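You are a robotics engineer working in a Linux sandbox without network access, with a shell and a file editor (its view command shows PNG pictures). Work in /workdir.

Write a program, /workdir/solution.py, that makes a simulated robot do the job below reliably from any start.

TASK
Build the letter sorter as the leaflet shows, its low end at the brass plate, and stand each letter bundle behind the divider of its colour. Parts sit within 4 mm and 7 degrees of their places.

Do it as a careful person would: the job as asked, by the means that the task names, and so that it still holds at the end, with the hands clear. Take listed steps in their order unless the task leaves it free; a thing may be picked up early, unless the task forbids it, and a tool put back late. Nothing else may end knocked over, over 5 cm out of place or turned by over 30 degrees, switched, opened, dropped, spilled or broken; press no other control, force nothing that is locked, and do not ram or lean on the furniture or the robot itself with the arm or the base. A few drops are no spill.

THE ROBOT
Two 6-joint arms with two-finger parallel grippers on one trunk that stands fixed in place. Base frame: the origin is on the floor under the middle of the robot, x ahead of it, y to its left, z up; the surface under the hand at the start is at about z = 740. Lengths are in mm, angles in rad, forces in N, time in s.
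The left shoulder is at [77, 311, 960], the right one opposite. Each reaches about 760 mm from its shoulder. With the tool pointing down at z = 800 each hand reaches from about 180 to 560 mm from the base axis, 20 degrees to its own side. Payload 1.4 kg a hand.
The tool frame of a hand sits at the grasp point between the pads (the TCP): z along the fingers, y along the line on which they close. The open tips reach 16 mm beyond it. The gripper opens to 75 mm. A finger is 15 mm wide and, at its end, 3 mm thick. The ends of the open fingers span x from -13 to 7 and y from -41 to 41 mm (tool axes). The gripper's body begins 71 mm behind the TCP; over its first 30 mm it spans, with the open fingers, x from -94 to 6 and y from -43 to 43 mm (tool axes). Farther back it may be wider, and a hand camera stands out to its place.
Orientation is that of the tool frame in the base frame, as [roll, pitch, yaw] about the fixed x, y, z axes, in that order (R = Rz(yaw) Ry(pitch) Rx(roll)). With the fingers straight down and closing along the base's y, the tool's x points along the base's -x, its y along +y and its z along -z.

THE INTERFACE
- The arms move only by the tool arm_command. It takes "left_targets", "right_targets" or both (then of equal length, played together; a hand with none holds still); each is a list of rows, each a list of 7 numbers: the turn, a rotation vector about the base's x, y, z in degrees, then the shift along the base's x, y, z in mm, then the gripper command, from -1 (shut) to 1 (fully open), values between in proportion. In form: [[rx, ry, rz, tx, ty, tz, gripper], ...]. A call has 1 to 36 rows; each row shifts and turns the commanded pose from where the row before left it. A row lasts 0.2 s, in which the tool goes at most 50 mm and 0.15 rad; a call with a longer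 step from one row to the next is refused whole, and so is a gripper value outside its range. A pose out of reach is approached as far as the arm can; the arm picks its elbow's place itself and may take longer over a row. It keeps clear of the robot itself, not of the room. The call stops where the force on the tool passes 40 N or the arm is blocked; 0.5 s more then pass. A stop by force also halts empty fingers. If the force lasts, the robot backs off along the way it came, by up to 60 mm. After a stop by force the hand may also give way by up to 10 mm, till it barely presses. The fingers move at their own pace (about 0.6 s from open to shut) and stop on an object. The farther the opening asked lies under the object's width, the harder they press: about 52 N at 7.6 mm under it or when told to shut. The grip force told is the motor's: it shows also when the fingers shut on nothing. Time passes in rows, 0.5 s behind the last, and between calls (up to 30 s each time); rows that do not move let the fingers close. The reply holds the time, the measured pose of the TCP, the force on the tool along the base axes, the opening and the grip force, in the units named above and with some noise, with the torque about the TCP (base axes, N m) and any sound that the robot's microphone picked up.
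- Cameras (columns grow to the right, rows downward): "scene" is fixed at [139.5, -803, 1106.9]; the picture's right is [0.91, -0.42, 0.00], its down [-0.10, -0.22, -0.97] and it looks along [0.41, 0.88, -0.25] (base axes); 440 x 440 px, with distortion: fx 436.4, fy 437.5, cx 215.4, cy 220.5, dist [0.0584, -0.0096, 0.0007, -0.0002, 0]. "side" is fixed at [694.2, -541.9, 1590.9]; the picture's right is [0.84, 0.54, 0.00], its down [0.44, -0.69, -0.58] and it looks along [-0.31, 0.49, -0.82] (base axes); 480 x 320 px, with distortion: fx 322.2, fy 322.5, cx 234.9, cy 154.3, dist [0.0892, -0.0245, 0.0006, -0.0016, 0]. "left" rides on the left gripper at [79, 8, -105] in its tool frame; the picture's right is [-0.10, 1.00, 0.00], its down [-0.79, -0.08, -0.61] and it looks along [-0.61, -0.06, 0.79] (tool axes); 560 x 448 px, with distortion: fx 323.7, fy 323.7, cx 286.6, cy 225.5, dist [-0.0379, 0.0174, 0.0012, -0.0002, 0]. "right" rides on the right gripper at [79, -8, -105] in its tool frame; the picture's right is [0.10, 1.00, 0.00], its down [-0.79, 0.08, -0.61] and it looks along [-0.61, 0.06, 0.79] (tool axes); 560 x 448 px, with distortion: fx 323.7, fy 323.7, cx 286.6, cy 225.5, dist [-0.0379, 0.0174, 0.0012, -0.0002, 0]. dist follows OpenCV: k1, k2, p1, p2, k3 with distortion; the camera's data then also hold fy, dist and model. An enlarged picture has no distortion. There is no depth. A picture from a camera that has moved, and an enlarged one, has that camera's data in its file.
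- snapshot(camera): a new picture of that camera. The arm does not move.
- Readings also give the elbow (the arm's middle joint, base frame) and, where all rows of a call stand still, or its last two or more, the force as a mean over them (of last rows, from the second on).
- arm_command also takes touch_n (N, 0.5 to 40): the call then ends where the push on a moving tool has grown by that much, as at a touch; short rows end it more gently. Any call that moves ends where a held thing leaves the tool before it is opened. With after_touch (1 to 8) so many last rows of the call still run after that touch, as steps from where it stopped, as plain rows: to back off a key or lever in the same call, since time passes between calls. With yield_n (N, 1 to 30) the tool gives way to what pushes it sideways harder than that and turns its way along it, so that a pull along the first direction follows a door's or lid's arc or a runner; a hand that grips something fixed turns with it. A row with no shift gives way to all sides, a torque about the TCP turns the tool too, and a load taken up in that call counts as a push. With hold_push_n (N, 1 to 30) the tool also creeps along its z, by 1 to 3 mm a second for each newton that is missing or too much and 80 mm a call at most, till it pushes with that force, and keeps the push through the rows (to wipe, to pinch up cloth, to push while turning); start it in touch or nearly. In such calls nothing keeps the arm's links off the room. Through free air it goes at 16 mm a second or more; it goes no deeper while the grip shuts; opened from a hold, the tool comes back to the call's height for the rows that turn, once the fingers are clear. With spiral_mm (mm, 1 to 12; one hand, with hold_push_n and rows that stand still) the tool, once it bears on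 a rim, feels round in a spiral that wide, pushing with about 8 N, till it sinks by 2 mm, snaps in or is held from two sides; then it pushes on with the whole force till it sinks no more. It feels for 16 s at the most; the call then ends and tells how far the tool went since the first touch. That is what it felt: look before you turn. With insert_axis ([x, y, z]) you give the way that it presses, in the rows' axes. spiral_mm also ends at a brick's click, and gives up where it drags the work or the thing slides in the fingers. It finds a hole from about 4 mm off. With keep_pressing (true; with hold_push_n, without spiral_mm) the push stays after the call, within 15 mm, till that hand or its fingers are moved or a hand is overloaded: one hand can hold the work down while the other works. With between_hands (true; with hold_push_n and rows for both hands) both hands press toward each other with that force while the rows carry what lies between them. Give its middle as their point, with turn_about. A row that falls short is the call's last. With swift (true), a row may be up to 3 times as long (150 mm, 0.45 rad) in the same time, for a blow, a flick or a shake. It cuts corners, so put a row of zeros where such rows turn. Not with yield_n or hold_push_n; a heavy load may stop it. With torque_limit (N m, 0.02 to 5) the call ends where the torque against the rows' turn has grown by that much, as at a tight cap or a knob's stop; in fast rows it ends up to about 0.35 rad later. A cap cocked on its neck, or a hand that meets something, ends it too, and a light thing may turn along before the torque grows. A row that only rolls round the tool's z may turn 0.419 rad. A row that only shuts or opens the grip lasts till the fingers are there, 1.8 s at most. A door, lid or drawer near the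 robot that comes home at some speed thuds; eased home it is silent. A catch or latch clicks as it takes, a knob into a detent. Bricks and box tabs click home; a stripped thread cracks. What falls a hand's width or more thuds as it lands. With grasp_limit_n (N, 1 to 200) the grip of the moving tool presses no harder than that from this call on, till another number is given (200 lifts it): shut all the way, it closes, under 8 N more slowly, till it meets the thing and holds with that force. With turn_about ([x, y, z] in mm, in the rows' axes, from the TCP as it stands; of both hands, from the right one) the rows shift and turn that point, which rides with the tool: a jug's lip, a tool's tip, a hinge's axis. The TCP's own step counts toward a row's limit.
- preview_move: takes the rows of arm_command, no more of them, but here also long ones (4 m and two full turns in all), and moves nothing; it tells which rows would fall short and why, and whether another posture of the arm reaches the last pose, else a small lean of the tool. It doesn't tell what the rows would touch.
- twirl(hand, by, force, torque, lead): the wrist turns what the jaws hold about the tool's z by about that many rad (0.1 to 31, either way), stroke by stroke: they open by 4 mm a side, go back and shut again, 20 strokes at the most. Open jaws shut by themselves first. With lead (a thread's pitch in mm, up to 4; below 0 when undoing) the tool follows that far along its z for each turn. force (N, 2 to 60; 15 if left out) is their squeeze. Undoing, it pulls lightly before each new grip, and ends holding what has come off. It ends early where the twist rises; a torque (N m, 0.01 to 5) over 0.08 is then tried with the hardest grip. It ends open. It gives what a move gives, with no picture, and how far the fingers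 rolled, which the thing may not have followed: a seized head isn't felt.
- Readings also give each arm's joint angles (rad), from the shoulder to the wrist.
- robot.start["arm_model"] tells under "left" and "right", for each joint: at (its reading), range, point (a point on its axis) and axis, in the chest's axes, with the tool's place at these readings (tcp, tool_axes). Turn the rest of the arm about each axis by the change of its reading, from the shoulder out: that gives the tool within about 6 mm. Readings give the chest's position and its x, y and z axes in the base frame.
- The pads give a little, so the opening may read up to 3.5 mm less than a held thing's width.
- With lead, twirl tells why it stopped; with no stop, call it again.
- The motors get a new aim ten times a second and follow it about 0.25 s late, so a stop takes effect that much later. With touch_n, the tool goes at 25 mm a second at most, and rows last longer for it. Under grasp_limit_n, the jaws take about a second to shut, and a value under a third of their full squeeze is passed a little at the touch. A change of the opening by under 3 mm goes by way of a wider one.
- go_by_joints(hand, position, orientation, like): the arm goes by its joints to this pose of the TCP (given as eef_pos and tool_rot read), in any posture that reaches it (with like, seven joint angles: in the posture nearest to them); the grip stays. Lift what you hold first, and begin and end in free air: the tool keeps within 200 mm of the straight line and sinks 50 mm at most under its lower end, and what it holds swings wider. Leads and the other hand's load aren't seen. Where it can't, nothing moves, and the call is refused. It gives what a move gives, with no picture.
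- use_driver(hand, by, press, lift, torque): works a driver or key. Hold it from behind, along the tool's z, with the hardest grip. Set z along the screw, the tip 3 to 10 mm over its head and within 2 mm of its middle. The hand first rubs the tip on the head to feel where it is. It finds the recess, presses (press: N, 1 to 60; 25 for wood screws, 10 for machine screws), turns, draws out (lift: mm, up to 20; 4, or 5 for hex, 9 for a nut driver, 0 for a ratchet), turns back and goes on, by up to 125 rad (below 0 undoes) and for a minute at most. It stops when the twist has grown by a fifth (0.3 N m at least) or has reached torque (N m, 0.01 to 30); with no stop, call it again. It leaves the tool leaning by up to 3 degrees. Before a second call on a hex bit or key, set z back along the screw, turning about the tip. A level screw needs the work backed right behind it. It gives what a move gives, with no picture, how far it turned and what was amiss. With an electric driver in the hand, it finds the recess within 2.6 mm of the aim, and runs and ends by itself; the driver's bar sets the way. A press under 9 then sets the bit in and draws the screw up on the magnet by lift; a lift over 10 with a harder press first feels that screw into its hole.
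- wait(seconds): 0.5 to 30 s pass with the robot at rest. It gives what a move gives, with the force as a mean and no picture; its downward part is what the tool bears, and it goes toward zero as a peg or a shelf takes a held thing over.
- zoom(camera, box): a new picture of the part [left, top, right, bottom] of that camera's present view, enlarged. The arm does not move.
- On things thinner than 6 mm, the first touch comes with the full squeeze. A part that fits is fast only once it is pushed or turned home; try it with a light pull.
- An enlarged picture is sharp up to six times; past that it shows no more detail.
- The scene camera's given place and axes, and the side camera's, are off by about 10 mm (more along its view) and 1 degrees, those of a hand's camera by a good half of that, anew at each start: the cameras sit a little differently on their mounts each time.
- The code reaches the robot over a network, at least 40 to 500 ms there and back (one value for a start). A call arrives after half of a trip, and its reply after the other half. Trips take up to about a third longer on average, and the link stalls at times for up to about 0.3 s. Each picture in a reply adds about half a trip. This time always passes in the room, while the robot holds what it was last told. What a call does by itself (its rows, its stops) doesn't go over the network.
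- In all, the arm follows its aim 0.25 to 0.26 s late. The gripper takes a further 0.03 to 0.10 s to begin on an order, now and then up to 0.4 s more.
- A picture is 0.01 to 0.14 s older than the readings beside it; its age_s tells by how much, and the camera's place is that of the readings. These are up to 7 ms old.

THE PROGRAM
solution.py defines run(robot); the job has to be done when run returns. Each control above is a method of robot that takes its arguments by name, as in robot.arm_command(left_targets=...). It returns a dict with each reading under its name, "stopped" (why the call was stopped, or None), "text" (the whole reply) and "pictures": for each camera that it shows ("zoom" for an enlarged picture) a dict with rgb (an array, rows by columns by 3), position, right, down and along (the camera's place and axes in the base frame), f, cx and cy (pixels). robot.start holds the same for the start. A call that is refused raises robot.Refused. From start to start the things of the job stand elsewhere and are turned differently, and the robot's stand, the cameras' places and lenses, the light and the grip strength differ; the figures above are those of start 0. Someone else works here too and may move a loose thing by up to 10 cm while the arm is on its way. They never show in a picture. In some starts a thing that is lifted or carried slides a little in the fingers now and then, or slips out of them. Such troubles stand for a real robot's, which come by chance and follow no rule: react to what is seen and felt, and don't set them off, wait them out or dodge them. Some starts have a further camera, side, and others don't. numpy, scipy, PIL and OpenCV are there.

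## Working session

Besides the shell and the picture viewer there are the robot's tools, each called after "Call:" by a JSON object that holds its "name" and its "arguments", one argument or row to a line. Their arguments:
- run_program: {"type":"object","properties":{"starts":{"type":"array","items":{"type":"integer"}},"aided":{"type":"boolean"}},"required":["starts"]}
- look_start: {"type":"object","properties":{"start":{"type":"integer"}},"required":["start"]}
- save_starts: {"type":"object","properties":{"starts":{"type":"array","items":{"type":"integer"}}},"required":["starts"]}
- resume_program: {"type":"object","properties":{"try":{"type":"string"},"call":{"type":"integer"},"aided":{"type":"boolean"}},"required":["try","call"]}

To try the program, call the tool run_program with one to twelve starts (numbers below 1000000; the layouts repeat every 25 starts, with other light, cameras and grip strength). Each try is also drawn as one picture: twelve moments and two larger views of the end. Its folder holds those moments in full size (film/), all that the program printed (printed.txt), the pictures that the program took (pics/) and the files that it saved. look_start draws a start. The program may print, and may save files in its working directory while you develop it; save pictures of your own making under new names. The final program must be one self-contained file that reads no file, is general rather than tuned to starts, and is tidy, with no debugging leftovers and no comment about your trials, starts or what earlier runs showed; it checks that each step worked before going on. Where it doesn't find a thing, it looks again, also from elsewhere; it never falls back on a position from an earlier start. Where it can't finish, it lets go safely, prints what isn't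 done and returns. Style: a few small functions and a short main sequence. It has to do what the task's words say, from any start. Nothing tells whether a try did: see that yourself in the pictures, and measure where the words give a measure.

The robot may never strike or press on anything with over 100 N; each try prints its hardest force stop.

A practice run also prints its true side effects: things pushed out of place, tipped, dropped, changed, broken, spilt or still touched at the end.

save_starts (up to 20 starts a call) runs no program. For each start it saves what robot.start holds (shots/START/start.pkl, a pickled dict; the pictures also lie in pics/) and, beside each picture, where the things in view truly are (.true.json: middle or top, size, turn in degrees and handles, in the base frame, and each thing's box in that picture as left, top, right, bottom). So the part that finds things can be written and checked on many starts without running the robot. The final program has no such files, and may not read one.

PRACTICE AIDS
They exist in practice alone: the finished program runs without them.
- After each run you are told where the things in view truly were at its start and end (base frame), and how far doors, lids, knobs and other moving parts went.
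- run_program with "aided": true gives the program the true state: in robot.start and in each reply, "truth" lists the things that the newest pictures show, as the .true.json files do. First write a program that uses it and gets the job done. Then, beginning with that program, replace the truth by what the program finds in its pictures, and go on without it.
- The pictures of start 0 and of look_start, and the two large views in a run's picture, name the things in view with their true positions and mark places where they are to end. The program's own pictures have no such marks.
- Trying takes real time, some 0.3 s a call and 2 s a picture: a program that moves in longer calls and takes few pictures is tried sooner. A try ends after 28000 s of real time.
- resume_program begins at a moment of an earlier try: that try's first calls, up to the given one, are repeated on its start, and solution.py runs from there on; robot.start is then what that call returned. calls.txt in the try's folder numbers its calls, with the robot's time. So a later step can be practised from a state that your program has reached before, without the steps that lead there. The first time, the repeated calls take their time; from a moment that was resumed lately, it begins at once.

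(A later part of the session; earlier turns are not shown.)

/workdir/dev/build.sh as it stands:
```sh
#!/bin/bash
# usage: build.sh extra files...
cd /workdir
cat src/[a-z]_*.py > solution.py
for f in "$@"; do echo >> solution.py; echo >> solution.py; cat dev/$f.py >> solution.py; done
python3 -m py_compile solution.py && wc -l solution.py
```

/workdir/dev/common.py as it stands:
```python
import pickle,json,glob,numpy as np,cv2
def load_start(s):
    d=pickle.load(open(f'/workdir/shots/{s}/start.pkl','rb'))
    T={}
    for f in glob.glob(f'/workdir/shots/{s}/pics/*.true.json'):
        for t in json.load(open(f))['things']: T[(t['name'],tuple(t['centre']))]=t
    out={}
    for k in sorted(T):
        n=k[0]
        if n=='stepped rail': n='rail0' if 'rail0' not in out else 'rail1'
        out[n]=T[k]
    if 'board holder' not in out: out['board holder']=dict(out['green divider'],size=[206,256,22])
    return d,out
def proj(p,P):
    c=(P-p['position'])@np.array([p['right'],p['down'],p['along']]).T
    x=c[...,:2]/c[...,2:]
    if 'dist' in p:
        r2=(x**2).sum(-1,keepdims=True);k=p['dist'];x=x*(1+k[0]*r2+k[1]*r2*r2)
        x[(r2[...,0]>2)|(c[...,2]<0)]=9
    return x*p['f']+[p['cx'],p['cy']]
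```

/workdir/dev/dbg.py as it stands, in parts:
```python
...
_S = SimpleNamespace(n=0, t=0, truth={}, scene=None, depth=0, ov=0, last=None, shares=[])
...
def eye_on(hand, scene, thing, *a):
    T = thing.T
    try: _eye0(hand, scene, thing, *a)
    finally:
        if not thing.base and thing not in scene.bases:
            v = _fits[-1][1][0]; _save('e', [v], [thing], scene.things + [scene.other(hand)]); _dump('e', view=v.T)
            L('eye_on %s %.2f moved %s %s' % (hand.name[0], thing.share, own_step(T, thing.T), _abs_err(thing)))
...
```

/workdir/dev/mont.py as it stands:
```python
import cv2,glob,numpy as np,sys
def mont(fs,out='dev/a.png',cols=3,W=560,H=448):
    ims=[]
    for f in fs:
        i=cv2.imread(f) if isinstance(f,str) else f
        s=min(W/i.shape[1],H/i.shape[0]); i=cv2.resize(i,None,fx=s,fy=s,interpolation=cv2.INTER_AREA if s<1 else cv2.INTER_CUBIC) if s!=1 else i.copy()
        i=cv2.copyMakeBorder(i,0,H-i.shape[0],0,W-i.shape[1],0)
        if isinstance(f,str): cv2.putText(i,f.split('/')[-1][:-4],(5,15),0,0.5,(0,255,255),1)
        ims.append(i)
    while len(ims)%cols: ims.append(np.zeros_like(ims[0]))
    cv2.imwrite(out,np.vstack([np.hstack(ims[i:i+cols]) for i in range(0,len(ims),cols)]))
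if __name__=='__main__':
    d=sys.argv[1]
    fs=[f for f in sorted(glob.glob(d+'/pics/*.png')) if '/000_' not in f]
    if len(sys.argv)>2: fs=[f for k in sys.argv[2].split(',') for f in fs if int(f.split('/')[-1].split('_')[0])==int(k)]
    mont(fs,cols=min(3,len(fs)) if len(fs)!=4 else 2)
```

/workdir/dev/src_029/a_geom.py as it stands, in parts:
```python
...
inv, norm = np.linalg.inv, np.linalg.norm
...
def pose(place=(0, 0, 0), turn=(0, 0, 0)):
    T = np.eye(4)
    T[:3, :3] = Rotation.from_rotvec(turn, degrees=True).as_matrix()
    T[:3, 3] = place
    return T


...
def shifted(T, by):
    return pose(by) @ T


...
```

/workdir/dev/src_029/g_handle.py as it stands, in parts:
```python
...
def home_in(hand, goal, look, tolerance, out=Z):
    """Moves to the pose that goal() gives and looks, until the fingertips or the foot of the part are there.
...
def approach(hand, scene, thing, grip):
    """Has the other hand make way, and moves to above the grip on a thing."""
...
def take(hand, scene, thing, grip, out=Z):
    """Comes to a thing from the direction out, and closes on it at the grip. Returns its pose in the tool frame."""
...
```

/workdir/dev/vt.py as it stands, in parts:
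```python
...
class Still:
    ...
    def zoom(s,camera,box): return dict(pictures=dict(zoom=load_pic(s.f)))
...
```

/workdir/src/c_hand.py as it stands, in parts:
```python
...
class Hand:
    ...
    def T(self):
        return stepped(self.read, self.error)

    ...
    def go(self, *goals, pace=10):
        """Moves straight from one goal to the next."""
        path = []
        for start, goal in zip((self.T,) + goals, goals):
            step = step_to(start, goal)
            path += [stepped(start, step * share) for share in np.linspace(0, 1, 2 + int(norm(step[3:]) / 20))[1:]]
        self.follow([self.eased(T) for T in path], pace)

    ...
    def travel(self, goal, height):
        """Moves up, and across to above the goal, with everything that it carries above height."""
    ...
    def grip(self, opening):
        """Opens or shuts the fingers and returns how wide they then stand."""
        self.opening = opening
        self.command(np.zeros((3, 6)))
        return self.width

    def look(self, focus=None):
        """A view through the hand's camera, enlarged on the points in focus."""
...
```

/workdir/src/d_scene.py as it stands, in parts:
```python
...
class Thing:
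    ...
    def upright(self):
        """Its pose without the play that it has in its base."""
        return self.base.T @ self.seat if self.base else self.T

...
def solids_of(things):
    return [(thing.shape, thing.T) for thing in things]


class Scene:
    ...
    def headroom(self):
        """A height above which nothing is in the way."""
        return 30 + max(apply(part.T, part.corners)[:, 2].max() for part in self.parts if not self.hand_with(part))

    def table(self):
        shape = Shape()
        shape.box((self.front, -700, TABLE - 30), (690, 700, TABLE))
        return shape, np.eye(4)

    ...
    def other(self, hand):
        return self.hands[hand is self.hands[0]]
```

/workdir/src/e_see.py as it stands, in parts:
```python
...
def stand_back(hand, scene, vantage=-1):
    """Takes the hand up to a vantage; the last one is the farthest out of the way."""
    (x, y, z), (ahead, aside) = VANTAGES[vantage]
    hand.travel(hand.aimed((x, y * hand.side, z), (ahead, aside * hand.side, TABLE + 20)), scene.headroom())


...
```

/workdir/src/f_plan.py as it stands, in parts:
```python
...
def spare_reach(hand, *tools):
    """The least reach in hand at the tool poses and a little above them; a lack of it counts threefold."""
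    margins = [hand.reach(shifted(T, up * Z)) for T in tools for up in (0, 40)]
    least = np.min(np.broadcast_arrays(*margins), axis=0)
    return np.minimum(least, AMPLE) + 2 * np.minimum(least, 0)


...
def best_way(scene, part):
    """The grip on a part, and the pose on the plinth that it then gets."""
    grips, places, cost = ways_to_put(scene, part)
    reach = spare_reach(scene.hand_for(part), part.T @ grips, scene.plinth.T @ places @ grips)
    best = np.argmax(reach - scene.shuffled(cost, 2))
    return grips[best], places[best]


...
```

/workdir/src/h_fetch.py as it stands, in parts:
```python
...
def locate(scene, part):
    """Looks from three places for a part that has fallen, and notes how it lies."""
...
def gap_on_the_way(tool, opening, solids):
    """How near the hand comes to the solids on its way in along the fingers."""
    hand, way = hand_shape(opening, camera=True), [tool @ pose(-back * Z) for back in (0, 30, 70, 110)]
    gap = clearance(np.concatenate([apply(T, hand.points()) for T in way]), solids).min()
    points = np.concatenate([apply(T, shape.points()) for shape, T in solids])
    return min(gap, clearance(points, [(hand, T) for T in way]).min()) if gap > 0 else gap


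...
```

```bash
cd /workdir; cat dev/mkres.py dev/res.py; cat dev/r8.py
```

```text
"""usage: mkres.py rundir call [snippet]: builds a solution that restores the scene of that call and goes on"""
import sys,glob,pickle,base64,subprocess,numpy as np
sys.path.insert(0,'/workdir/dev')
from common import load_start
d,n=sys.argv[1],int(sys.argv[2])
f=[f for f in sorted(glob.glob(d+'/st_*.pkl'),key=lambda f:int(f.split('/')[-1].split('_')[1])) if int(f.split('/')[-1].split('_')[1])<=n][-1];print(f)
S=pickle.load(open(f,'rb'));S.pop('truth')
if 'place' not in S:
    st,_=load_start(int(d.rstrip('/').split('start')[-1]));S['start']={k:v for k,v in st.items() if k!='pictures'}
    S['start']['pictures']={h:{k:v for k,v in st['pictures'][h].items() if k!='rgb'} for h in ('left','right')}
body=open(sys.argv[3]).read() if len(sys.argv)>3 else 'def resumed(robot, scene):\n    work(robot, scene)\n'
open('/workdir/dev/res.py','w').write('''import base64 as _b64
_STATE = _pk.loads(_b64.b64decode(%r))
def _restore(robot):
    S = _STATE; now = robot.start
    blank = np.zeros((448, 560, 3), np.uint8)
    if 'start' in S: robot.start = dict(S['start'], pictures={h: dict(p, rgb=blank) for h, p in S['start']['pictures'].items()})
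    else: robot.start = dict(now, pictures={h: dict(H['lens'], rgb=blank) for h, H in S['hands'].items()})
    if 'left_eef_pos' not in robot.start: robot.start.update(now := robot.wait(seconds=.5), pictures=robot.start['pictures'])
    sc = Scene(robot); by = {t.name: t for t in sc.things}
    if 'left_eef_pos' not in now: now = robot.wait(seconds=.5)
    for t in sc.things:
        t.T, t.base, t.seat = S['T'][t.name], by.get(S['base'][t.name]), S['seat'][t.name]
        t.place = S['place'][t.name] if 'place' in S else t.seat if t.base is sc.plinth else t.place
        t.fallen = S.get('fallen', {}).get(t.name, False)
        t.dragged = S.get('dragged', {}).get(t.name, np.zeros(3))
    sc.front, sc.arranged = S.get('front', 290), S.get('arranged', sc.plinth.T)
    for h in sc.hands:
        H = S['hands'][h.name]
        h.mount, h.balance, h.hold, h.part = H['mount'], H['balance'], H['hold'], by.get(H['part'])
        h.given_mount, h.error = H.get('given_mount', h.given_mount), step_to(H['read'], H['T'])
        h.opening = H.get('opening', 0 if h.part else H['width']); h.note(now); h.aim = h.read
        if h.part: _S.hold0 = h.hold
    return sc
%s
def _run(robot):
    _S.n = %d
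    resumed(robot, _restore(robot))
'''%(base64.b64encode(pickle.dumps(S)).decode(),body,n))
subprocess.run(['/workdir/dev/build.sh','dbg','res'])
import base64 as _b64
_STATE = _pk.loads(_b64.b64decode('gASV5iUAAAAAAAB9lCiMAVSUfZQojAxib2FyZCBob2xkZXKUjBZudW1weS5fY29yZS5tdWx0aWFycmF5lIwMX3JlY29uc3RydWN0lJOUjAVudW1weZSMB25kYXJyYXmUk5RLAIWUQwFilIeUUpQoSwFLBEsEhpRoB4wFZHR5cGWUk5SMAmY4lImIh5RSlChLA4wBPJROTk5K/////0r/////SwB0lGKJQ4B/30ExCGu2P7VKwGOH4O8/eAsR6xmRjrwQ03HA/id7QLFKwGOH4O+/gd9BMQhrtj8IglS2Nr2oPIkB+ugvFGpARKQLkYOcsbx9zBKxiXeFPP3//////+8///////8fh0AAAAAAAAAAAAAAAAAAAAAAAAAAAAAAAAAAAAAAAADwP5R0lGKMDWxldHRlciBob2xkZXKUaAZoCUsAhZRoC4eUUpQoSwFLBEsEhpRoE4lDgIBETuEJ+a2/iax5cPPx7z/a4o+O8+CTvGj7ASu4cXpAiKx5cPPx77+IRE7hCfmtv6dY192KgGs8rRyiP5bKccAMwJyyfiBNvDgN4LTKnHG8////////7z8AAAAAACCHQAAAAAAAAAAAAAAAAAAAAAAAAAAAAAAAAAAAAAAAAPA/lHSUYowGcGxpbnRolGgGaAlLAIWUaAuHlFKUKEsBSwRLBIaUaBOJQ4CZNFm4WDzvv3iuMjHFzss/P5FRcvQqiryNnbVJ6Id2QGquMjHFzsu/mjRZuFg8779nhKREYPWyPN4IwarJ/UfAyWEu6oMkbzzOsI+F4wWQPP3//////+8/AgAAAAAgh0AAAAAAAAAAAAAAAAAAAAAAAAAAAAAAAAAAAAAAAADwP5R0lGKMCmZpcnN0IHJhaWyUaAZoCUsAhZRoC4eUUpQoSwFLBEsEhpRoE4lDgHik55Nkacw/nhkl14cz7z804qD1AmF1P7+X72oyk3lARzl31aQz77+mKR8lMWnMP9ZXOj0EZlw/fnnZPQh6QsCYMswCy2pBPxaY0FXoa3a/vLqCSOD/7z9+6UtrPHCHQAAAAAAAAAAAAAAAAAAAAAAAAAAAAAAAAAAAAAAAAPA/lHSUYowLc2Vjb25kIHJhaWyUaAZoCUsAhZRoC4eUUpQoSwFLBEsEhpRoE4lDgDsIUwfPYss/QjztYw5C7z/jem8B1Zp/v05jf1uNgnNAh8Ye10tC7795WxKR+2LLP0tdKK1FZSK/4aZxGEJVTcBLZ6LGY81YPxJ29hf1/n4/P8OljMH/7z9YKk6pWXCHQAAAAAAAAAAAAAAAAAAAAAAAAAAAAAAAAAAAAAAAAPA/lHSUYowNYmxhY2sgZGl2aWRlcpRoBmgJSwCFlGgLh5RSlChLAUsESwSGlGgTiUOAMSyVGUE87z/63nmhbdDLvxTrWjypcAE/7Vyea5Crd0Ca5h0SYNDLP5hANhAzPO8/2EDzTh5mbj/vAb+bL1dfwE//Ha2IfEu/KOqXDQKdbb8+WVGP8f/vP9YKEMTHsIlAAAAAAAAAAAAAAAAAAAAAAAAAAAAAAAAAAAAAAAAA8D+UdJRijAxibHVlIGRpdmlkZXKUaAZoCUsAhZRoC4eUUpQoSwFLBEsEhpRoE4lDgCx6Q4wFjbU/2t4rGOvi7z8pRf4jZt9JP79GkI1jh3ZAy9Uhz+bi77+LqM/a5Iy1P88MQ76DXGI/c6xW3rRHaUAIy428b8BhP1dUiPWv9k+/XWMWFPr/7z9UZG+cmB6IQAAAAAAAAAAAAAAAAAAAAAAAAAAAAAAAAAAAAAAAAPA/lHSUYowLcmVkIGRpdmlkZXKUaAZoCUsAhZRoC4eUUpQoSwFLBEsEhpRoE4lDgBGuDYuC17c/WO/vplzc7z/7mRkid2xnP14QY6+Yan1AoUJ4PmXc77/xtuB+gte3P3flI2u3niE/A0xgEeeXakDeNeDrU1whv5TWUrSobGe/Nop3aPf/7z9BXrP4d1+HQAAAAAAAAAAAAAAAAAAAAAAAAAAAAAAAAAAAAAAAAPA/lHSUYowNZ3JlZW4gZGl2aWRlcpRoBmgJSwCFlGgLh5RSlChLAUsESwSGlGgTiUOAgMVpfItKtz+4dYkOpd3vP3ar4U0lroM/5nLRSuIVe0CGxwkrA97vv8giIhRaS7c/BPWkGDHkS79Jgre0EjRqQN7qsA2iNly/UqbsP6Rwg79Mre9o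nv/vP7VEazjFX4dAAAAAAAAAAAAAAAAAAAAAAAAAAAAAAAAAAAAAAAAA8D+UdJRijA55ZWxsb3cgZGl2aWRlcpRoBmgJSwCFlGgLh5RSlChLAUsESwSGlGgTiUOAyZT67fNOtT/7RF1NeePvP03ccwx1FXS/OBwOedhFdEBzELJukuPvv/NlVvwDT7U/+Rp/OGm04r6Xv912q/1oQPh0Ba46Kjo/nUp2ymQEdD+LNC/K5v/vP+yngDfaX4dAAAAAAAAAAAAAAAAAAAAAAAAAAAAAAAAAAAAAAAAA8D+UdJRijApyZWQgYnVuZGxllGgGaAlLAIWUaAuHlFKUKEsBSwRLBIaUaBOJQ4AtPqSkioisv5ENIbtC8+8/8A45ZeVNV79ANRX8ct9/QF+TmYFE8++/9pro0GyIrL+ByPVwh4hFP6Lvq/wLJHLA6BCigATnQj+QjWFkOt5XP1M3/Wz9/+8/irAChlBfh0AAAAAAAAAAAAAAAAAAAAAAAAAAAAAAAAAAAAAAAADwP5R0lGKMC2JsdWUgYnVuZGxllGgGaAlLAIWUaAuHlFKUKEsBSwRLBIaUaBOJQ4C3caQBzSeuv+LW8+vE8e8/B3k/F55RWb+6MtP3n6l4QBXBKinH8e+/mxGJCbAnrr81y1A+wptDP8U6Rf+0sXHAv38Bh4yXQD9XBra1MNpZP1uS1R79/+8/PR3axopgh0AAAAAAAAAAAAAAAAAAAAAAAAAAAAAAAAAAAAAAAADwP5R0lGKMDGdyZWVuIGJ1bmRsZZRoBmgJSwCFlGgLh5RSlChLAUsESwSGlGgTiUOAJyhWYEXyrb8SWhTj9fHvPwDorPpEkV+/lKZGamtGfEC31/q3+PHvv5rFPVH/8a2/F96bDFdlUj+y1fQjJutxwDQTNN+ehFA/CigTCHBLYD+8ExbJ+v/vP/HsclgrYIdAAAAAAAAAAAAAAAAAAAAAAAAAAAAAAAAAAAAAAAAA8D+UdJRijA15ZWxsb3cgYnVuZGxllGgGaAlLAIWUaAuHlFKUKEsBSwRLBIaUaBOJQ4CT3+P+v1Ktv1qs7ztf8u8/nOdOfkhDe7//Z97jURN1QCOCvmKK8u+/7l/NGSRUrb+jzEZR+i1Xv07vVPideHHADstIdEVjXb+t/+eF2uJ6PxJTYHLP/+8/c7KClqJgh0AAAAAAAAAAAAAAAAAAAAAAAAAAAAAAAAAAAAAAAADwP5R0lGJ1jARiYXNllH2UKGgDTmgYTmgfTmgmaB9oLWgfaDRoH2g7TmhCaANoSWgDaFBoA2hXaBhoXmgYaGVoGGhsaBh1jARzZWF0lH2UKGgDaAZoCUsAhZRoC4eUUpQoSwFLBEsEhpRoE4lDgAAAAAAAAPA/AAAAAAAAAAAAAAAAAAAAAAAAAAAAAAAAAAAAAAAAAAAAAAAAAADwPwAAAAAAAAAAAAAAAAAAAAAAAAAAAAAAAAAAAAAAAAAAAAAAAAAA8D8AAAAAAAAAAAAAAAAAAAAAAAAAAAAAAAAAAAAAAAAAAAAAAAAAAPA/lHSUYmgYaHloH2h5aCZoBmgJSwCFlGgLh5RSlChLAUsESwSGlGgTiUOAAAAAAAAAsDwAAAAAAADwvwAAAAAAAAAAAAAAAAAAScAAAAAAAADwPwAAAAAAALA8AAAAAAAAAAAAAAAAAAAAAAAAAAAAAAAAAAAAAAAAAAAAAAAAAADwPwAAAAAAACRAAAAAAAAAAAAAAAAAAAAAAAAAAAAAAAAAAAAAAAAA8D+UdJRiaC1oBmgJSwCFlGgLh5RSlChLAUsESwSGlGgTiUOAAAAAAAAAsDwAAAAAAADwvwAAAAAAAAAAAAAAAAAASUAAAAAAAADwPwAAAAAAALA8AAAAAAAAAAAAAAAAAAAAAAAAAAAAAAAAAAAAAAAAAAAAAAAAAADwPwAAAAAAACRAAAAAAAAAAAAAAAAAAAAAAAAAAAAAAAAAAAAAAAAA8D+UdJRiaDRoBmgJSwCFlGgLh5RSlChLAUsESwSGlGgTiUOAAAAAAAAA8L8HXBQzJqahvAAAAAAAAAAAAAAAAAAAAAAHXBQzJqahPAAAAAAAAPC/AAAAAAAAAAAAAAAAAABUQAAAAAAAAAAAAAAAAAAAAAAAAAAAAADwPwAAAAAAgFRAAAAAAAAAAAAAAAAAAAAAAAAAAAAAAAAAAAAAAAAA8D+UdJRiaDtoBmgJSwCFlGgLh5RSlChLAUsESwSGlGgTiUOAAAAAAAAA8D8AAAAAAAAAAAAAAAAAAAAAAAAAAAAAAAAAAAAAAAAAAAAAAAAAAPA/AAAAAAAAAAAAAAAAAIBSwAAAAAAAAAAAAAAAAAAAAAAAAAAAAADwPwAAAAAAACBAAAAAAAAAAAAAAAAAAAAAAAAAAAAA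AAAAAAAAAAAA8D+UdJRiaEJoBmgJSwCFlGgLh5RSlChLAUsESwSGlGgTiUOAAAAAAAAA8D8AAAAAAAAAAAAAAAAAAAAAAAAAAAAAAAAAAAAAAAAAAAAAAAAAAPA/AAAAAAAAAAAAAAAAAIBCQAAAAAAAAAAAAAAAAAAAAAAAAAAAAADwPwAAAAAAACBAAAAAAAAAAAAAAAAAAAAAAAAAAAAAAAAAAAAAAAAA8D+UdJRiaEloBmgJSwCFlGgLh5RSlChLAUsESwSGlGgTiUOAAAAAAAAA8D8AAAAAAAAAAAAAAAAAAAAAAAAAAAAAAAAAAAAAAAAAAAAAAAAAAPA/AAAAAAAAAAAAAAAAAAAAAAAAAAAAAAAAAAAAAAAAAAAAAAAAAADwPwAAAAAAACBAAAAAAAAAAAAAAAAAAAAAAAAAAAAAAAAAAAAAAAAA8D+UdJRiaFBoBmgJSwCFlGgLh5RSlChLAUsESwSGlGgTiUOAAAAAAAAA8D8AAAAAAAAAAAAAAAAAAAAAAAAAAAAAAAAAAAAAAAAAAAAAAAAAAPA/AAAAAAAAAAAAAAAAAMBbwAAAAAAAAAAAAAAAAAAAAAAAAAAAAADwPwAAAAAAACBAAAAAAAAAAAAAAAAAAAAAAAAAAAAAAAAAAAAAAAAA8D+UdJRiaFdoBmgJSwCFlGgLh5RSlChLAUsESwSGlGgTiUOAAAAAAAAA8D8AAAAAAAAAAAAAAAAAAAAAAAAAAAAAAAAAAAAAAAAAAAAAAAAAAPA/AAAAAAAAAAAAAAAAAMBVQAAAAAAAAAAAAAAAAAAAAAAAAAAAAADwPwAAAAAAACBAAAAAAAAAAAAAAAAAAAAAAAAAAAAAAAAAAAAAAAAA8D+UdJRiaF5oBmgJSwCFlGgLh5RSlChLAUsESwSGlGgTiUOAAAAAAAAA8D8AAAAAAAAAAAAAAAAAAAAAAAAAAAAAAAAAAAAAAAAAAAAAAAAAAPA/AAAAAAAAAAAAAAAAAAA9wAAAAAAAAAAAAAAAAAAAAAAAAAAAAADwPwAAAAAAACBAAAAAAAAAAAAAAAAAAAAAAAAAAAAAAAAAAAAAAAAA8D+UdJRiaGVoBmgJSwCFlGgLh5RSlChLAUsESwSGlGgTiUOAAAAAAAAA8D8AAAAAAAAAAAAAAAAAAAAAAAAAAAAAAAAAAAAAAAAAAAAAAAAAAPA/AAAAAAAAAAAAAAAAAAA9QAAAAAAAAAAAAAAAAAAAAAAAAAAAAADwPwAAAAAAACBAAAAAAAAAAAAAAAAAAAAAAAAAAAAAAAAAAAAAAAAA8D+UdJRiaGxoBmgJSwCFlGgLh5RSlChLAUsESwSGlGgTiUOAAAAAAAAA8D8AAAAAAAAAAAAAAAAAAAAAAAAAAAAAAAAAAAAAAAAAAAAAAAAAAPA/AAAAAAAAAAAAAAAAAMBVwAAAAAAAAAAAAAAAAAAAAAAAAAAAAADwPwAAAAAAACBAAAAAAAAAAAAAAAAAAAAAAAAAAAAAAAAAAAAAAAAA8D+UdJRidYwFcGxhY2WUfZQoaANOaBhOaB9OaCZof2gtaIVoNGiLaDtoBmgJSwCFlGgLh5RSlChLAUsESwSGlGgTiUOAAAAAAAAA8D8AAAAAAAAAAAAAAAAAAAAAAAAAAAAAAAAAAAAAAAAAAAAAAAAAAPA/AAAAAAAAAAAAAAAAAABEQAAAAAAAAAAAAAAAAAAAAAAAAAAAAADwPwAAAAAAAFFAAAAAAAAAAAAAAAAAAAAAAAAAAAAAAAAAAAAAAAAA8D+UdJRiaEJoBmgJSwCFlGgLh5RSlChLAUsESwSGlGgTiUOAAAAAAAAA8D8AAAAAAAAAAAAAAAAAAAAAAAAAAAAAAAAAAAAAAAAAAAAAAAAAAPA/AAAAAAAAAAAAAAAAAAAAAAAAAAAAAAAAAAAAAAAAAAAAAAAAAADwPwAAAAAAAEtAAAAAAAAAAAAAAAAAAAAAAAAAAAAAAAAAAAAAAAAA8D+UdJRiaEloBmgJSwCFlGgLh5RSlChLAUsESwSGlGgTiUOAAAAAAAAA8D8AAAAAAAAAAAAAAAAAAAAAAAAAAAAAAAAAAAAAAAAAAAAAAAAAAPA/AAAAAAAAAAAAAAAAAABUwAAAAAAAAAAAAAAAAAAAAAAAAAAAAADwPwAAAAAAADpAAAAAAAAAAAAAAAAAAAAAAAAAAAAAAAAAAAAAAAAA8D+UdJRiaFBoBmgJSwCFlGgLh5RSlChLAUsESwSGlGgTiUOAAAAAAAAA8D8AAAAAAAAAAAAAAAAAAAAAAAAAAAAAAAAAAAAAAAAAAAAAAAAAAPA/AAAAAAAAAAAAAAAAAABEwAAAAAAAAAAAAAAAAAAAAAAAAAAAAADwPwAAAAAAAERAAAAAAAAA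AAAAAAAAAAAAAAAAAAAAAAAAAAAAAAAA8D+UdJRiaFdoBmgJSwCFlGgLh5RSlChLAUsESwSGlGgTiUOAAAAAAAAA8D8AAAAAAAAAAAAAAAAAAAAAAAAAAAAAAAAAAAAAAAAAAAAAAAAAAPA/AAAAAAAAAAAAAAAAAAA0QAAAAAAAAAAAAAAAAAAAAAAAAAAAAADwPwAAAAAAgFdAAAAAAAAAAAAAAAAAAAAAAAAAAAAAAAAAAAAAAAAA8D+UdJRiaF5oBmgJSwCFlGgLh5RSlChLAUsESwSGlGgTiUOAAAAAAAAA8D8AAAAAAAAAAAAAAAAAAAAAAAAAAAAAAAAAAAAAAAAAAAAAAAAAAPA/AAAAAAAAAAAAAAAAAABOQAAAAAAAAAAAAAAAAAAAAAAAAAAAAADwPwAAAAAAAFtAAAAAAAAAAAAAAAAAAAAAAAAAAAAAAAAAAAAAAAAA8D+UdJRiaGVoBmgJSwCFlGgLh5RSlChLAUsESwSGlGgTiUOAAAAAAAAA8D8AAAAAAAAAAAAAAAAAAAAAAAAAAAAAAAAAAAAAAAAAAAAAAAAAAPA/AAAAAAAAAAAAAAAAAABOwAAAAAAAAAAAAAAAAAAAAAAAAAAAAADwPwAAAAAAgFBAAAAAAAAAAAAAAAAAAAAAAAAAAAAAAAAAAAAAAAAA8D+UdJRiaGxoBmgJSwCFlGgLh5RSlChLAUsESwSGlGgTiUOAAAAAAAAA8D8AAAAAAAAAAAAAAAAAAAAAAAAAAAAAAAAAAAAAAAAAAAAAAAAAAPA/AAAAAAAAAAAAAAAAAAA0wAAAAAAAAAAAAAAAAAAAAAAAAAAAAADwPwAAAAAAAFRAAAAAAAAAAAAAAAAAAAAAAAAAAAAAAAAAAAAAAAAA8D+UdJRidYwHZHJhZ2dlZJR9lChoA2gGaAlLAIWUaAuHlFKUKEsBSwOFlGgTiUMYAAAAAAAAAAAAAAAAAAAAAAAAAAAAAAAAlHSUYmgYaAZoCUsAhZRoC4eUUpQoSwFLA4WUaBOJQxgAAAAAAAAAAAAAAAAAAAAAAAAAAAAAAACUdJRiaB9oBmgJSwCFlGgLh5RSlChLAUsDhZRoE4lDGKQ1ymhh4FrAtlVjSIMhM0AAAAAAAAAAAJR0lGJoJmgGaAlLAIWUaAuHlFKUKEsBSwOFlGgTiUMYAAAAAAAAAAAAAAAAAAAAAAAAAAAAAAAAlHSUYmgtaAZoCUsAhZRoC4eUUpQoSwFLA4WUaBOJQxgAAAAAAAAAAAAAAAAAAAAAAAAAAAAAAACUdJRiaDRoBmgJSwCFlGgLh5RSlChLAUsDhZRoE4lDGAAAAAAAAAAAAAAAAAAAAAAAAAAAAAAAAJR0lGJoO2gGaAlLAIWUaAuHlFKUKEsBSwOFlGgTiUMYAAAAAAAAAAAAAAAAAAAAAAAAAAAAAAAAlHSUYmhCaAZoCUsAhZRoC4eUUpQoSwFLA4WUaBOJQxgAAAAAAAAAAAAAAAAAAAAAAAAAAAAAAACUdJRiaEloBmgJSwCFlGgLh5RSlChLAUsDhZRoE4lDGAAAAAAAAAAAAAAAAAAAAAAAAAAAAAAAAJR0lGJoUGgGaAlLAIWUaAuHlFKUKEsBSwOFlGgTiUMYAAAAAAAAAAAAAAAAAAAAAAAAAAAAAAAAlHSUYmhXaAZoCUsAhZRoC4eUUpQoSwFLA4WUaBOJQxgAAAAAAAAAAAAAAAAAAAAAAAAAAAAAAACUdJRiaF5oBmgJSwCFlGgLh5RSlChLAUsDhZRoE4lDGAAAAAAAAAAAAAAAAAAAAAAAAAAAAAAAAJR0lGJoZWgGaAlLAIWUaAuHlFKUKEsBSwOFlGgTiUMYAAAAAAAAAAAAAAAAAAAAAAAAAAAAAAAAlHSUYmhsaAZoCUsAhZRoC4eUUpQoSwFLA4WUaBOJQxgAAAAAAAAAAAAAAAAAAAAAAAAAAAAAAACUdJRidYwFZnJvbnSUaASMBnNjYWxhcpSTlGgQjAJmOJSJiIeUUpQoSwNoFE5OTkr/////Sv////9LAHSUYkMI4AwMpOW5bUCUhpRSlIwIYXJyYW5nZWSUaAZoCUsAhZRoC4eUUpQoSwFLBEsEhpRoE4lDgHMB7xaFPO+/6aUDlafLyz99lPsZYjWIvNPgFK3cfHZA36UDlafLy79zAe8WhTzvvx/9DCtDo7I8PLZP4q0pR8CSonAw+PV8PHsZ38rvxpI8+///////7z8CAAAAACCHQAAAAAAAAAAAAAAAAAAAAAAAAAAAAAAAAAAAAAAAAPA/lHSUYowFaGFuZHOUfZQojARsZWZ0lH2UKIwHb3BlbmluZ5RLAIwLZ2l2ZW5fbW91bnSUaAZoCUsAhZRoC4eUUpQoSwFLBEsEhpRoE4lDgIugap0g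M7m/jq544r4t6b+J/hCQFn/jv+QJoKtn4FNAqsIjvDbY7z8/KDWhZfqzvwSl0a/2t66/wBONOwauG0DmgDUt3DI2v8uZZqc6l+O/Lvdq8F5N6T+oL3/j/U1awAAAAAAAAAAAAAAAAAAAAAAAAAAAAAAAAAAAAAAAAPA/lHSUYowEbGVuc5R9lCiMCHBvc2l0aW9ulGgGaAlLAIWUaAuHlFKUKEsBSwOFlGgTiUMYAAAAAABAZkCamZmZmXl9QGZmZmZmtJBAlHSUYowFcmlnaHSUaAZoCUsAhZRoC4eUUpQoSwFLA4WUaBOJQxiRfvs6cM64P32utmJ/2e8/RiV1ApoIez+UdJRijARkb3dulGgGaAlLAIWUaAuHlFKUKEsBSwOFlGgTiUMYrrZif9k96T8BTYQNT6+0v1Z9rrZif+M/lHSUYowFYWxvbmeUaAZoCUsAhZRoC4eUUpQoSwFLA4WUaBOJQxgGgZVDi2zjP5ayDHGsi6u/5fIf0m9f6b+UdJRijAFmlEdAdDszMzMzM4wCY3iUR0Bx6ZmZmZmajAJjeZRHQGwwAAAAAACMAmZ5lEdAdDszMzMzM4wEZGlzdJRoBmgJSwCFlGgLh5RSlChLAUsFhZRoE4lDKLprCfmgZ6O/qDXNO07RkT9hMlUwKqlTPy1DHOviNiq/AAAAAAAAAACUdJRijAVtb2RlbJSMBnJhZGlhbJSMBWFnZV9zlEc/k3S8an7523VoAWgGaAlLAIWUaAuHlFKUKEsBSwRLBIaUaBOJQ4BblrgaJI21v9reKxjr4u8/mELzf1FxQr+fRfQQf6V2QOTfhZHS4u8/i6jP2uSMtT+4D2e9gCx0v3Rvl/KFlGZAxtcr9nzoc79XVIj1r/ZPv32WLzvm/++/+pCxySzwiUAAAAAAAAAAAAAAAAAAAAAAAAAAAAAAAAAAAAAAAADwP5R0lGKMBHJlYWSUaAZoCUsAhZRoC4eUUpQoSwFLBEsEhpRoE4lDgMNV1f4rRa2/ktg2b6Tv7z9/ZsCDuYCbP2ZmZmZmXnZAqI/R+QLy7z9tkRF0iRetP643TqeawYs/MzMzMzMjZkDy8eEUTpOIPx9kil/PP5w/PTPjxkr8778AAAAAAPCJQAAAAAAAAAAAAAAAAAAAAAAAAAAAAAAAAAAAAAAAAPA/lHSUYowFbW91bnSUaAZoCUsAhZRoC4eUUpQoSwFLBEsEhpRoE4lDgJOLqqAHpLq/puKbzwoC6b9vgm2rcK/jv5Nqj0we+lRADMARsHjT7z9QDuiQj3y1v/Z6/a7CjK+/K54cNAT8GUDlRZvuiXhsv/MMZWGUyOO/QCQ8ossm6T+0OV42r4FdwAAAAAAAAAAAAAAAAAAAAAAAAAAAAAAAAAAAAAAAAPA/lHSUYowHYmFsYW5jZZRoBmgJSwCFlGgLh5RSlChLAUsDhZRoE4lDGOJLEKeNZ/E/WWmetLDL8j8oql+l6tPzP5R0lGKMBXdpZHRolEdACmZmZmZmZowEaG9sZJRoBmgJSwCFlGgLh5RSlChLAUsESwSGlGgTiUOAzBeWZPj/778AAAAAAAAAgEjfWn2SEGa/VQYV9Lz2NUAAAAAAAAAAAAAAAAAAAPA/AAAAAAAAAAAAAAAAAAAAAEjfWn2SEGY/AAAAAAAAAIDMF5Zk+P/vv8xAGSWwC01AAAAAAAAAAAAAAAAAAAAAAAAAAAAAAAAAAAAAAAAA8D+UdJRijARwYXJ0lGg7dYwFcmlnaHSUfZQoalwBAABLS2pdAQAAaAZoCUsAhZRoC4eUUpQoSwFLBEsEhpRoE4lDgOPriPZMirg/ND5FiDQv6b84p05WkYDjv2B1QW7fxVNACs6XB0Xa7z8Zfx3PbpGzP9U2sryQn60/EEPYlasPIcBeHodQlzJRPx35ayMCl+O/F+8LY4lN6T+oY3d3aiZawAAAAAAAAAAAAAAAAAAAAAAAAAAAAAAAAAAAAAAAAPA/lHSUYmpkAQAAfZQojAhwb3NpdGlvbpRoBmgJSwCFlGgLh5RSlChLAUsDhZRoE4lDGAAAAAAAMG1AmpmZmZnZX8BmZmZmZrCQQJR0lGKMBXJpZ2h0lGgGaAlLAIWUaAuHlFKUKEsBSwOFlGgTiUMY9ihcj8L1uL+bVZ+rrdjvPy9uowG8BVK/lHSUYowEZG93bpRoBmgJSwCFlGgLh5RSlChLAUsDhZRoE4lDGIZa07zjFOk/xty1hHzQsz9lGeJYF7fjP5R0lGKMBWFsb25nlGgGaAlLAIWUaAuHlFKUKEsBSwOFlGgTiUMYqmBUUieg4z+KH2PuWkKuPxWMSuoENOm/lHSUYmqCAQAAR0B0OzMzMzMzjAJjeJRHQHHpmZmZmZqMAmN5lEdAbDAAAAAAAIwCZnmUR0B0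OzMzMzMzjARkaXN0lGgGaAlLAIWUaAuHlFKUKEsBSwWFlGgTiUMoumsJ+aBno7+oNc07TtGRP2EyVTAqqVM/LUMc6+I2Kr8AAAAAAAAAAJR0lGKMBW1vZGVslIwGcmFkaWFslIwFYWdlX3OURz+lgQYk3S8bdWgBaAZoCUsAhZRoC4eUUpQoSwFLBEsEhpRoE4lDgPMyFZ9n0tu/o2pqhxAg6r9pO2u51lPYP3nHHeGa125AbW02sGh+4b9wFPafi2PiPxvKbF8pfeM/7cYh+lFbcsCNfyb/o+bmv1XC1OrcKK0/0Amj0K9G5r+4kgUTC3aPQAAAAAAAAAAAAAAAAAAAAAAAAAAAAAAAAAAAAAAAAPA/lHSUYmqWAQAAaAZoCUsAhZRoC4eUUpQoSwFLBEsEhpRoE4lDgFMZMJWs2dm/cg7HpjWO6r9VV0juE6PYPzjr8A91125APeUfvqci4r83LngoldXhP8X1li7sauM/cXdIcgEccsBV3BJhtPrmvyH0eulKk5s/Wq3fA9dA5r95AnG44XuPQAAAAAAAAAAAAAAAAAAAAAAAAAAAAAAAAAAAAAAAAPA/lHSUYmqdAQAAaAZoCUsAhZRoC4eUUpQoSwFLBEsEhpRoE4lDgD+86O3yx7c/1jrHuu406b9l+9ne7Xzjv8SlSKjAQlNAtdnvVwbc7z+3jMtngP2wP30PgWTd5rA/Jzh7+9QDHMCIVMvXyruHv5v7u1xDmeO/PeVYpBlL6T95UIrkVY5YwAAAAAAAAAAAAAAAAAAAAAAAAAAAAAAAAAAAAAAAAPA/lHSUYmqkAQAAaAZoCUsAhZRoC4eUUpQoSwFLA4WUaBOJQxis1gVdvU/yPx7s2yRRMPM/E8NZXn4y9D+UdJRiaqsBAABHQFKZmZmZmZpqrAEAAE5qswEAAE51dYwEdmlld5RoBmgJSwCFlGgLh5RSlChLAUsESwSGlGgTiUOAnCvf0Zhx678bFYuy2WKsPwM+DkSBXOA/7G+bBBG0ZkCwi16wCHXgP197IirAg7g/a/ZTYq1F6z9ajynuvfp4wP326/ykCFy/zEwE4bHN7z9LSOxxz1K8v+azTnfG3I9AAAAAAAAAAAAAAAAAAAAAAAAAAAAAAAAAAAAAAAAA8D+UdJRidS4='))
def _restore(robot):
    S = _STATE; now = robot.start
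    blank = np.zeros((448, 560, 3), np.uint8)
    if 'start' in S: robot.start = dict(S['start'], pictures={h: dict(p, rgb=blank) for h, p in S['start']['pictures'].items()})
    else: robot.start = dict(now, pictures={h: dict(H['lens'], rgb=blank) for h, H in S['hands'].items()})
    if 'left_eef_pos' not in robot.start: robot.start.update(now := robot.wait(seconds=.5), pictures=robot.start['pictures'])
    sc = Scene(robot); by = {t.name: t for t in sc.things}
    if 'left_eef_pos' not in now: now = robot.wait(seconds=.5)
    for t in sc.things:
        t.T, t.base, t.seat = S['T'][t.name], by.get(S['base'][t.name]), S['seat'][t.name]
        t.place = S['place'][t.name] if 'place' in S else t.seat if t.base is sc.plinth else t.place
        t.fallen = S.get('fallen', {}).get(t.name, False)
        t.dragged = S.get('dragged', {}).get(t.name, np.zeros(3))
    sc.front, sc.arranged = S.get('front', 290), S.get('arranged', sc.plinth.T)
    for h in sc.hands:
        H = S['hands'][h.name]
        h.mount, h.balance, h.hold, h.part = H['mount'], H['balance'], H['hold'], by.get(H['part'])
        h.given_mount, h.error = H.get('given_mount', h.given_mount), step_to(H['read'], H['T'])
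        h.opening = H.get('opening', 0 if h.part else H['width']); h.note(now); h.aim = h.read
        if h.part: _S.hold0 = h.hold
    return sc
def resumed(robot, scene):
    part = next(p for p in scene.parts if p.base is not scene.plinth or p.fallen)
    if not scene.hand_with(part):
        part.base, part.fallen = None, True
    for h in scene.hands:
        if not h.part: h.opening = 75
    persist(build, scene, part)
    for hand in scene.hands: stand_back(hand, scene)

def _run(robot):
    _S.n = 123
    resumed(robot, _restore(robot))
from vt import *
src=open('/workdir/src/c_hand.py').read();src=src[src.index('def posture'):src.index('class Hand')].replace('return np.min(margins, axis=0), np.degrees(swing), np.degrees(roll)','return 511-span,bend,np.degrees(roll),np.degrees(np.arcsin(aside[...,2]))');exec(src)
for d in sorted(glob.glob('/workdir/runs/01[2-4]_*')):
    for h,sd in (('left',1),('right',-1)):
        R=np.array([pickle.load(open(f,'rb'))['hands'][h]['read'] for f in glob.glob(d+'/st_*.pkl')])
        m,b,r,y=posture(np.array([60,300*sd,960]),R);k=b>1.455
        rows={}
        for mm,bb,rr,yy in zip(m[k],b[k],r[k],y[k]):
            key=round(rr/15)
            if bb>rows.get(key,(0,))[0]: rows[key]=(bb,rr,mm,yy)
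        print(d.split('/')[-1],h[0],' '.join('%.2f@%d(m%d)'%v[:3] for _,v in sorted(rows.items())))
```

```bash
cd /workdir; cat > dev/s_pinch.py <<'E'
def resumed(robot, scene):
    part = scene.parts[9]; hand = scene.hands[1]
    up = np.sign(part.T[2, 1]); solids = solids_of(scene.things) + [scene.table()]
    def options():
        rows = []
        for sx, sz, way in product((-1, 1), (-1, 1), (0, 180)):
            d = np.array([sx, 0, sz]) / 2 ** .5
            g = pose(np.array([70 * sx, 8 * up, 45 + 45 * sz]) - 22 * d)
            z = -up * Y; x = d * (1 if way else -1)
            g[:3, :3] = np.c_[x, np.cross(z, x), z]
            t = part.T @ g
            rows.append((spare_reach(hand, t) + min(0, gap_on_the_way(t, 75, solids) - 3) * 10 + 5 * (way == 0), g))
        return sorted(rows, key=lambda r: -r[0])
    rows = options(); print([round(float(r[0])) for r in rows])
    g = rows[0][1]
    stand_back(scene.other(hand), scene)
    hand.opening = 75
    hand.travel(part.T @ g, scene.headroom())
    eye_on(hand, scene, part)
    home_in(hand, lambda: shifted(part.T @ g, 40 * Z), lambda: eye_on(hand, scene, part), 2)
    hand.go(part.T @ g, pace=8)
    hand.look()
    for o in (62, 56, 50, 44, 0):
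        print(o, hand.grip(o), _S.last['right_gripper_force'])
    hand.look()
    try: hand.go(shifted(hand.T, 60 * Z), pace=6)
    except Trouble as e: print(e)
    print(hand.width); hand.look(); robot.wait(seconds=5); print(hand.grip(0)); hand.look()
E
python3 dev/mkres.py runs/030_start135 321 dev/s_pinch.py
```

```text
1845 solution.py
runs/030_start135/st_321_m.pkl
```

Call:
{"name": "resume_program", "arguments": {
  "try": "030_start135",
  "call": 321
}}

```text
start 135: the program ran to its end; ended at 660 s after 22 calls; force stops 0; side effects: ls letters0 is still touched; picture: runs/031_start135/film.png
truly, at the start (base frame, mm): sorter plinth middle [451.0, 5.0, 752.0], turned -113.0 degrees; stepped rail middle [488.0, 264.0, 797.0], turned -106.0 degrees; stepped rail middle [524.0, 254.0, 797.0], turned -106.0 degrees; green divider middle [417.0, 285.0, 794.0], turned -106.0 degrees; yellow divider middle [311.0, 315.0, 794.0], turned -106.0 degrees; red divider middle [453.0, 275.0, 794.0], turned -106.0 degrees; blue divider middle [346.0, 305.0, 794.0], turned -106.0 degrees; black divider middle [382.0, 295.0, 794.0], turned -106.0 degrees; green letter bundle middle [467.0, -289.0, 793.0], turned -111.0 degrees; yellow letter bundle middle [359.0, -248.0, 793.0], turned -111.0 degrees; red letter bundle middle [522.0, -309.0, 793.0], turned -111.0 degrees; blue letter bundle middle [413.0, -269.0, 793.0], turned -111.0 degrees; board holder middle [417.0, 285.0, 751.0], turned -106.0 degrees; letter holder middle [440.0, -279.0, 753.0], turned -111.0 degrees
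truly, at the end (base frame, mm): sorter plinth middle [365.0, -13.0, 752.0], turned -105.0 degrees; stepped rail middle [352.0, -62.0, 799.0], turned -15.0 degrees; stepped rail middle [378.0, 35.0, 799.0], turned -15.0 degrees; green divider middle [288.0, 7.0, 812.0], turned -105.0 degrees; yellow divider middle [326.0, -3.0, 826.0], turned -105.0 degrees; red divider middle [365.0, -14.0, 840.0], turned -105.0 degrees; blue divider middle [403.0, -23.0, 854.0], turned -105.0 degrees; black divider middle [442.0, -33.0, 868.0], turned -105.0 degrees; green letter bundle middle [437.0, -274.0, 842.0], turned -82.0 degrees; yellow letter bundle middle [345.0, -262.0, 793.0], turned -97.0 degrees; red letter bundle middle [382.0, -19.0, 879.0], turned -105.0 degrees; blue letter bundle middle [424.0, -30.0, 893.0], turned -106.0 degrees; letter holder middle [431.0, -275.0, 753.0], turned -96.0 degrees; board holder middle [417.0, 285.0, 751.0], turned -106.0 degrees
[25, 15, -97, -101, -110, -144, -827, -1029]
62 62.0 0.0
56 55.8 0.1
50 50.2 0.1
44 44.1 0.0
0 29.2 55.5
23.6
23.6
calls 343 t 659.5 cpu 1
```

```bash
cd /workdir; cut -c1-200 runs/031_start135/log.txt | tail -22; python3 -c "
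import sys,glob; sys.path.insert(0,'dev')
from mont import mont
mont(sorted(glob.glob('runs/031_start135/pics/*zoom.png'))[-5:]+sorted(glob.glob('runs/031_start135/film/*'))[-1:])"
```

```text
322  630  follow l 3 -> [345.4 329.1 1060.8] lag [-0.2 -0.1 0.2 0.7 0.2 -1.1] F [-1 0 -2]
323  633  follow r 12 -> [449.8 -332.7 988] lag [0.3 -0.1 -0.2 -1 0.5 0.5] F [0 1 -0]
324  633  eye_on r 0.41 moved [-1.7 -1.8 -1 -0.4 20 -13] mid [456.6 -274 798.2] y [0.3 -0.2 10] z [-9.2 4 0.3]
325  637  follow r 9 -> [462.7 -336.5 845.4] lag [-0.1 0.2 0.2 0 1.4 -0] F [0 -1 1]
326  637  eye_on r 0.44 moved [-1.8 -1.8 2 2.4 29.9 12] mid [446.1 -270.7 829.9] y [0.7 0 10] z [-9 4.2 0.6]
327  639  follow r 4 -> [450.4 -331.2 877.6] lag [-0.2 0.3 0.5 0.4 0.6 -0] F [0 0 -0]
328  639  eye_on r 0.48 moved [1.8 1.6 -2.6 -3.4 6 4.2] mid [443.5 -266.9 834.6] y [0.2 -0.3 10] z [-9.2 4 0.3]
329  640  follow r 2 -> [449.8 -328.3 882.4] lag [0.1 0.1 0.6 0.3 0.3 -1.2] F [1 0 0]
330  640  eye_on r 0.47 moved [1.2 -0.1 -0.1 1.3 0.1 -1.1] mid [444.1 -268.5 833.6] y [0 -0.2 10] z [-9.2 4 0.1]
331  643  follow r 3 -> [449.5 -330.7 839.3] lag [0 0.2 0.2 0.8 1.3 0.1] F [1 0 -0]
333  644  grip r 62 -> 62.0
334  645  grip r 56 -> 55.8
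335  647  grip r 50 -> 50.2
336  648  grip r 44 -> 44.1
337  649  grip r 0 -> 29.2
339  653  follow r 4 -> [451.3 -331.8 897.2] lag [0.2 0 0.4 -1 2.4 2.2] F [1 0 -2]
342  660  grip r 0 -> 23.6
```

View /workdir/dev/a.png

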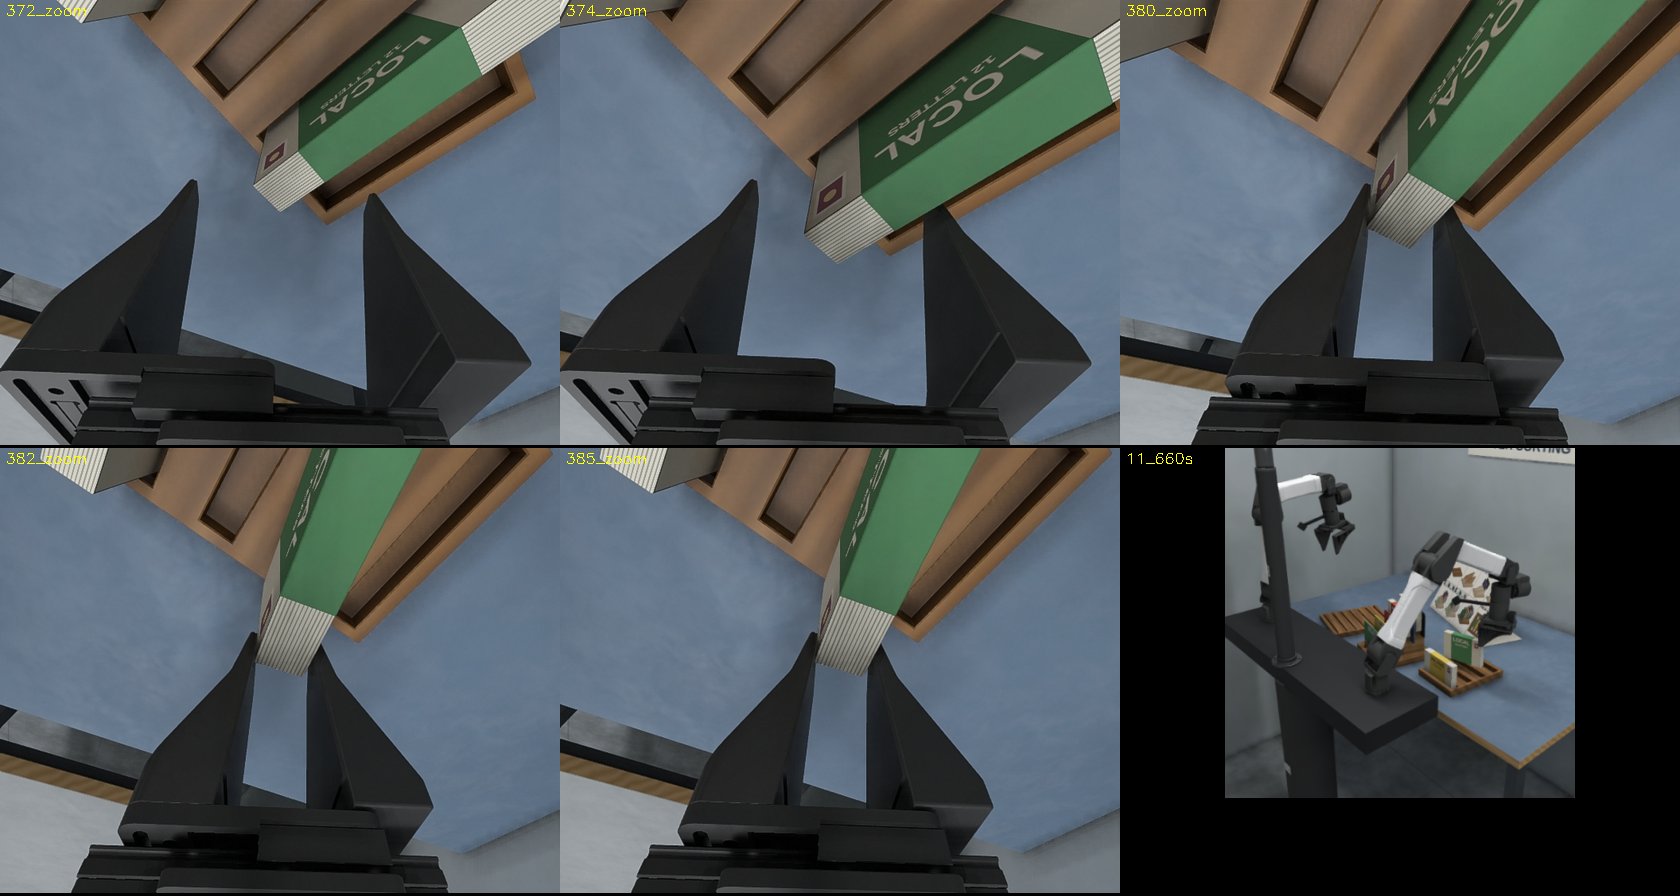

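```bash
cd /workdir; cat > dev/s_topple.txt <<'E'
def topple(scene, part, aside=0, tilt=35):
    hand, holder = scene.hands[1], scene.holders[1]
    part.base, part.seat, part.fallen = holder, part.slot, False
    part.T = part.upright()
    grip, _ = best_way(scene, part)
    approach(hand, scene, part, grip)
    hand.hold = take(hand, scene, part, grip); hand.part, part.base = part, None
    hand.go(shifted(hand.T, 35 * Z), pace=6)
    hand.go(holder.T @ part.slot @ pose((0, aside, 28), tilt * X) @ inv(hand.hold), pace=6)
    hand.part = None; hand.grip(75); hand.go(hand.T @ pose(-70 * Z)); part.fallen = True
E
cat > dev/s_pinch.txt <<'E'
def pinch_test(robot, scene, part):
    hand = scene.hands[1]
    up = np.sign(part.T[2, 1]); solids = solids_of(scene.things) + [scene.table()]
    rows = []
    for sx, sz, way in product((-1, 1), (-1, 1), (0, 180)):
        d = np.array([sx, 0, sz]) / 2 ** .5
        g = pose(np.array([70 * sx, 8 * up, 45 + 45 * sz]) - 22 * d)
        z = -up * Y; x = d * (1 if way else -1)
        g[:3, :3] = np.c_[x, np.cross(z, x), z]
        t = part.T @ g
        rows.append((spare_reach(hand, t) + min(0, gap_on_the_way(t, 75, solids) - 3) * 10 + 5 * (way == 0), g))
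    rows = sorted(rows, key=lambda r: -r[0]); print([round(float(r[0])) for r in rows])
    g = rows[0][1]
    hand.opening = 75
    hand.travel(part.T @ g, scene.headroom())
    eye_on(hand, scene, part)
    home_in(hand, lambda: shifted(part.T @ g, 40 * Z), lambda: eye_on(hand, scene, part), 2)
    hand.go(part.T @ g, pace=8)
    hand.look()
    for o in (62, 56, 50, 44, 0):
        print(o, hand.grip(o), _S.last['right_gripper_force'])
    hand.look()
    try: hand.go(shifted(hand.T, 60 * Z), pace=6)
    except Trouble as e: print(e)
    print(hand.width); hand.look(); robot.wait(seconds=5); print(hand.grip(0)); hand.look()
E
cat dev/s_topple.txt dev/s_pinch.txt > dev/s_x.py; cat >> dev/s_x.py <<'E'
def resumed(robot, scene):
    part = scene.parts[9]
    topple(scene, part, 25, 35); locate(scene, part); pinch_test(robot, scene, part)
E
python3 dev/mkres.py runs/030_start135 321 dev/s_x.py
```

```text
1855 solution.py
runs/030_start135/st_321_m.pkl
```

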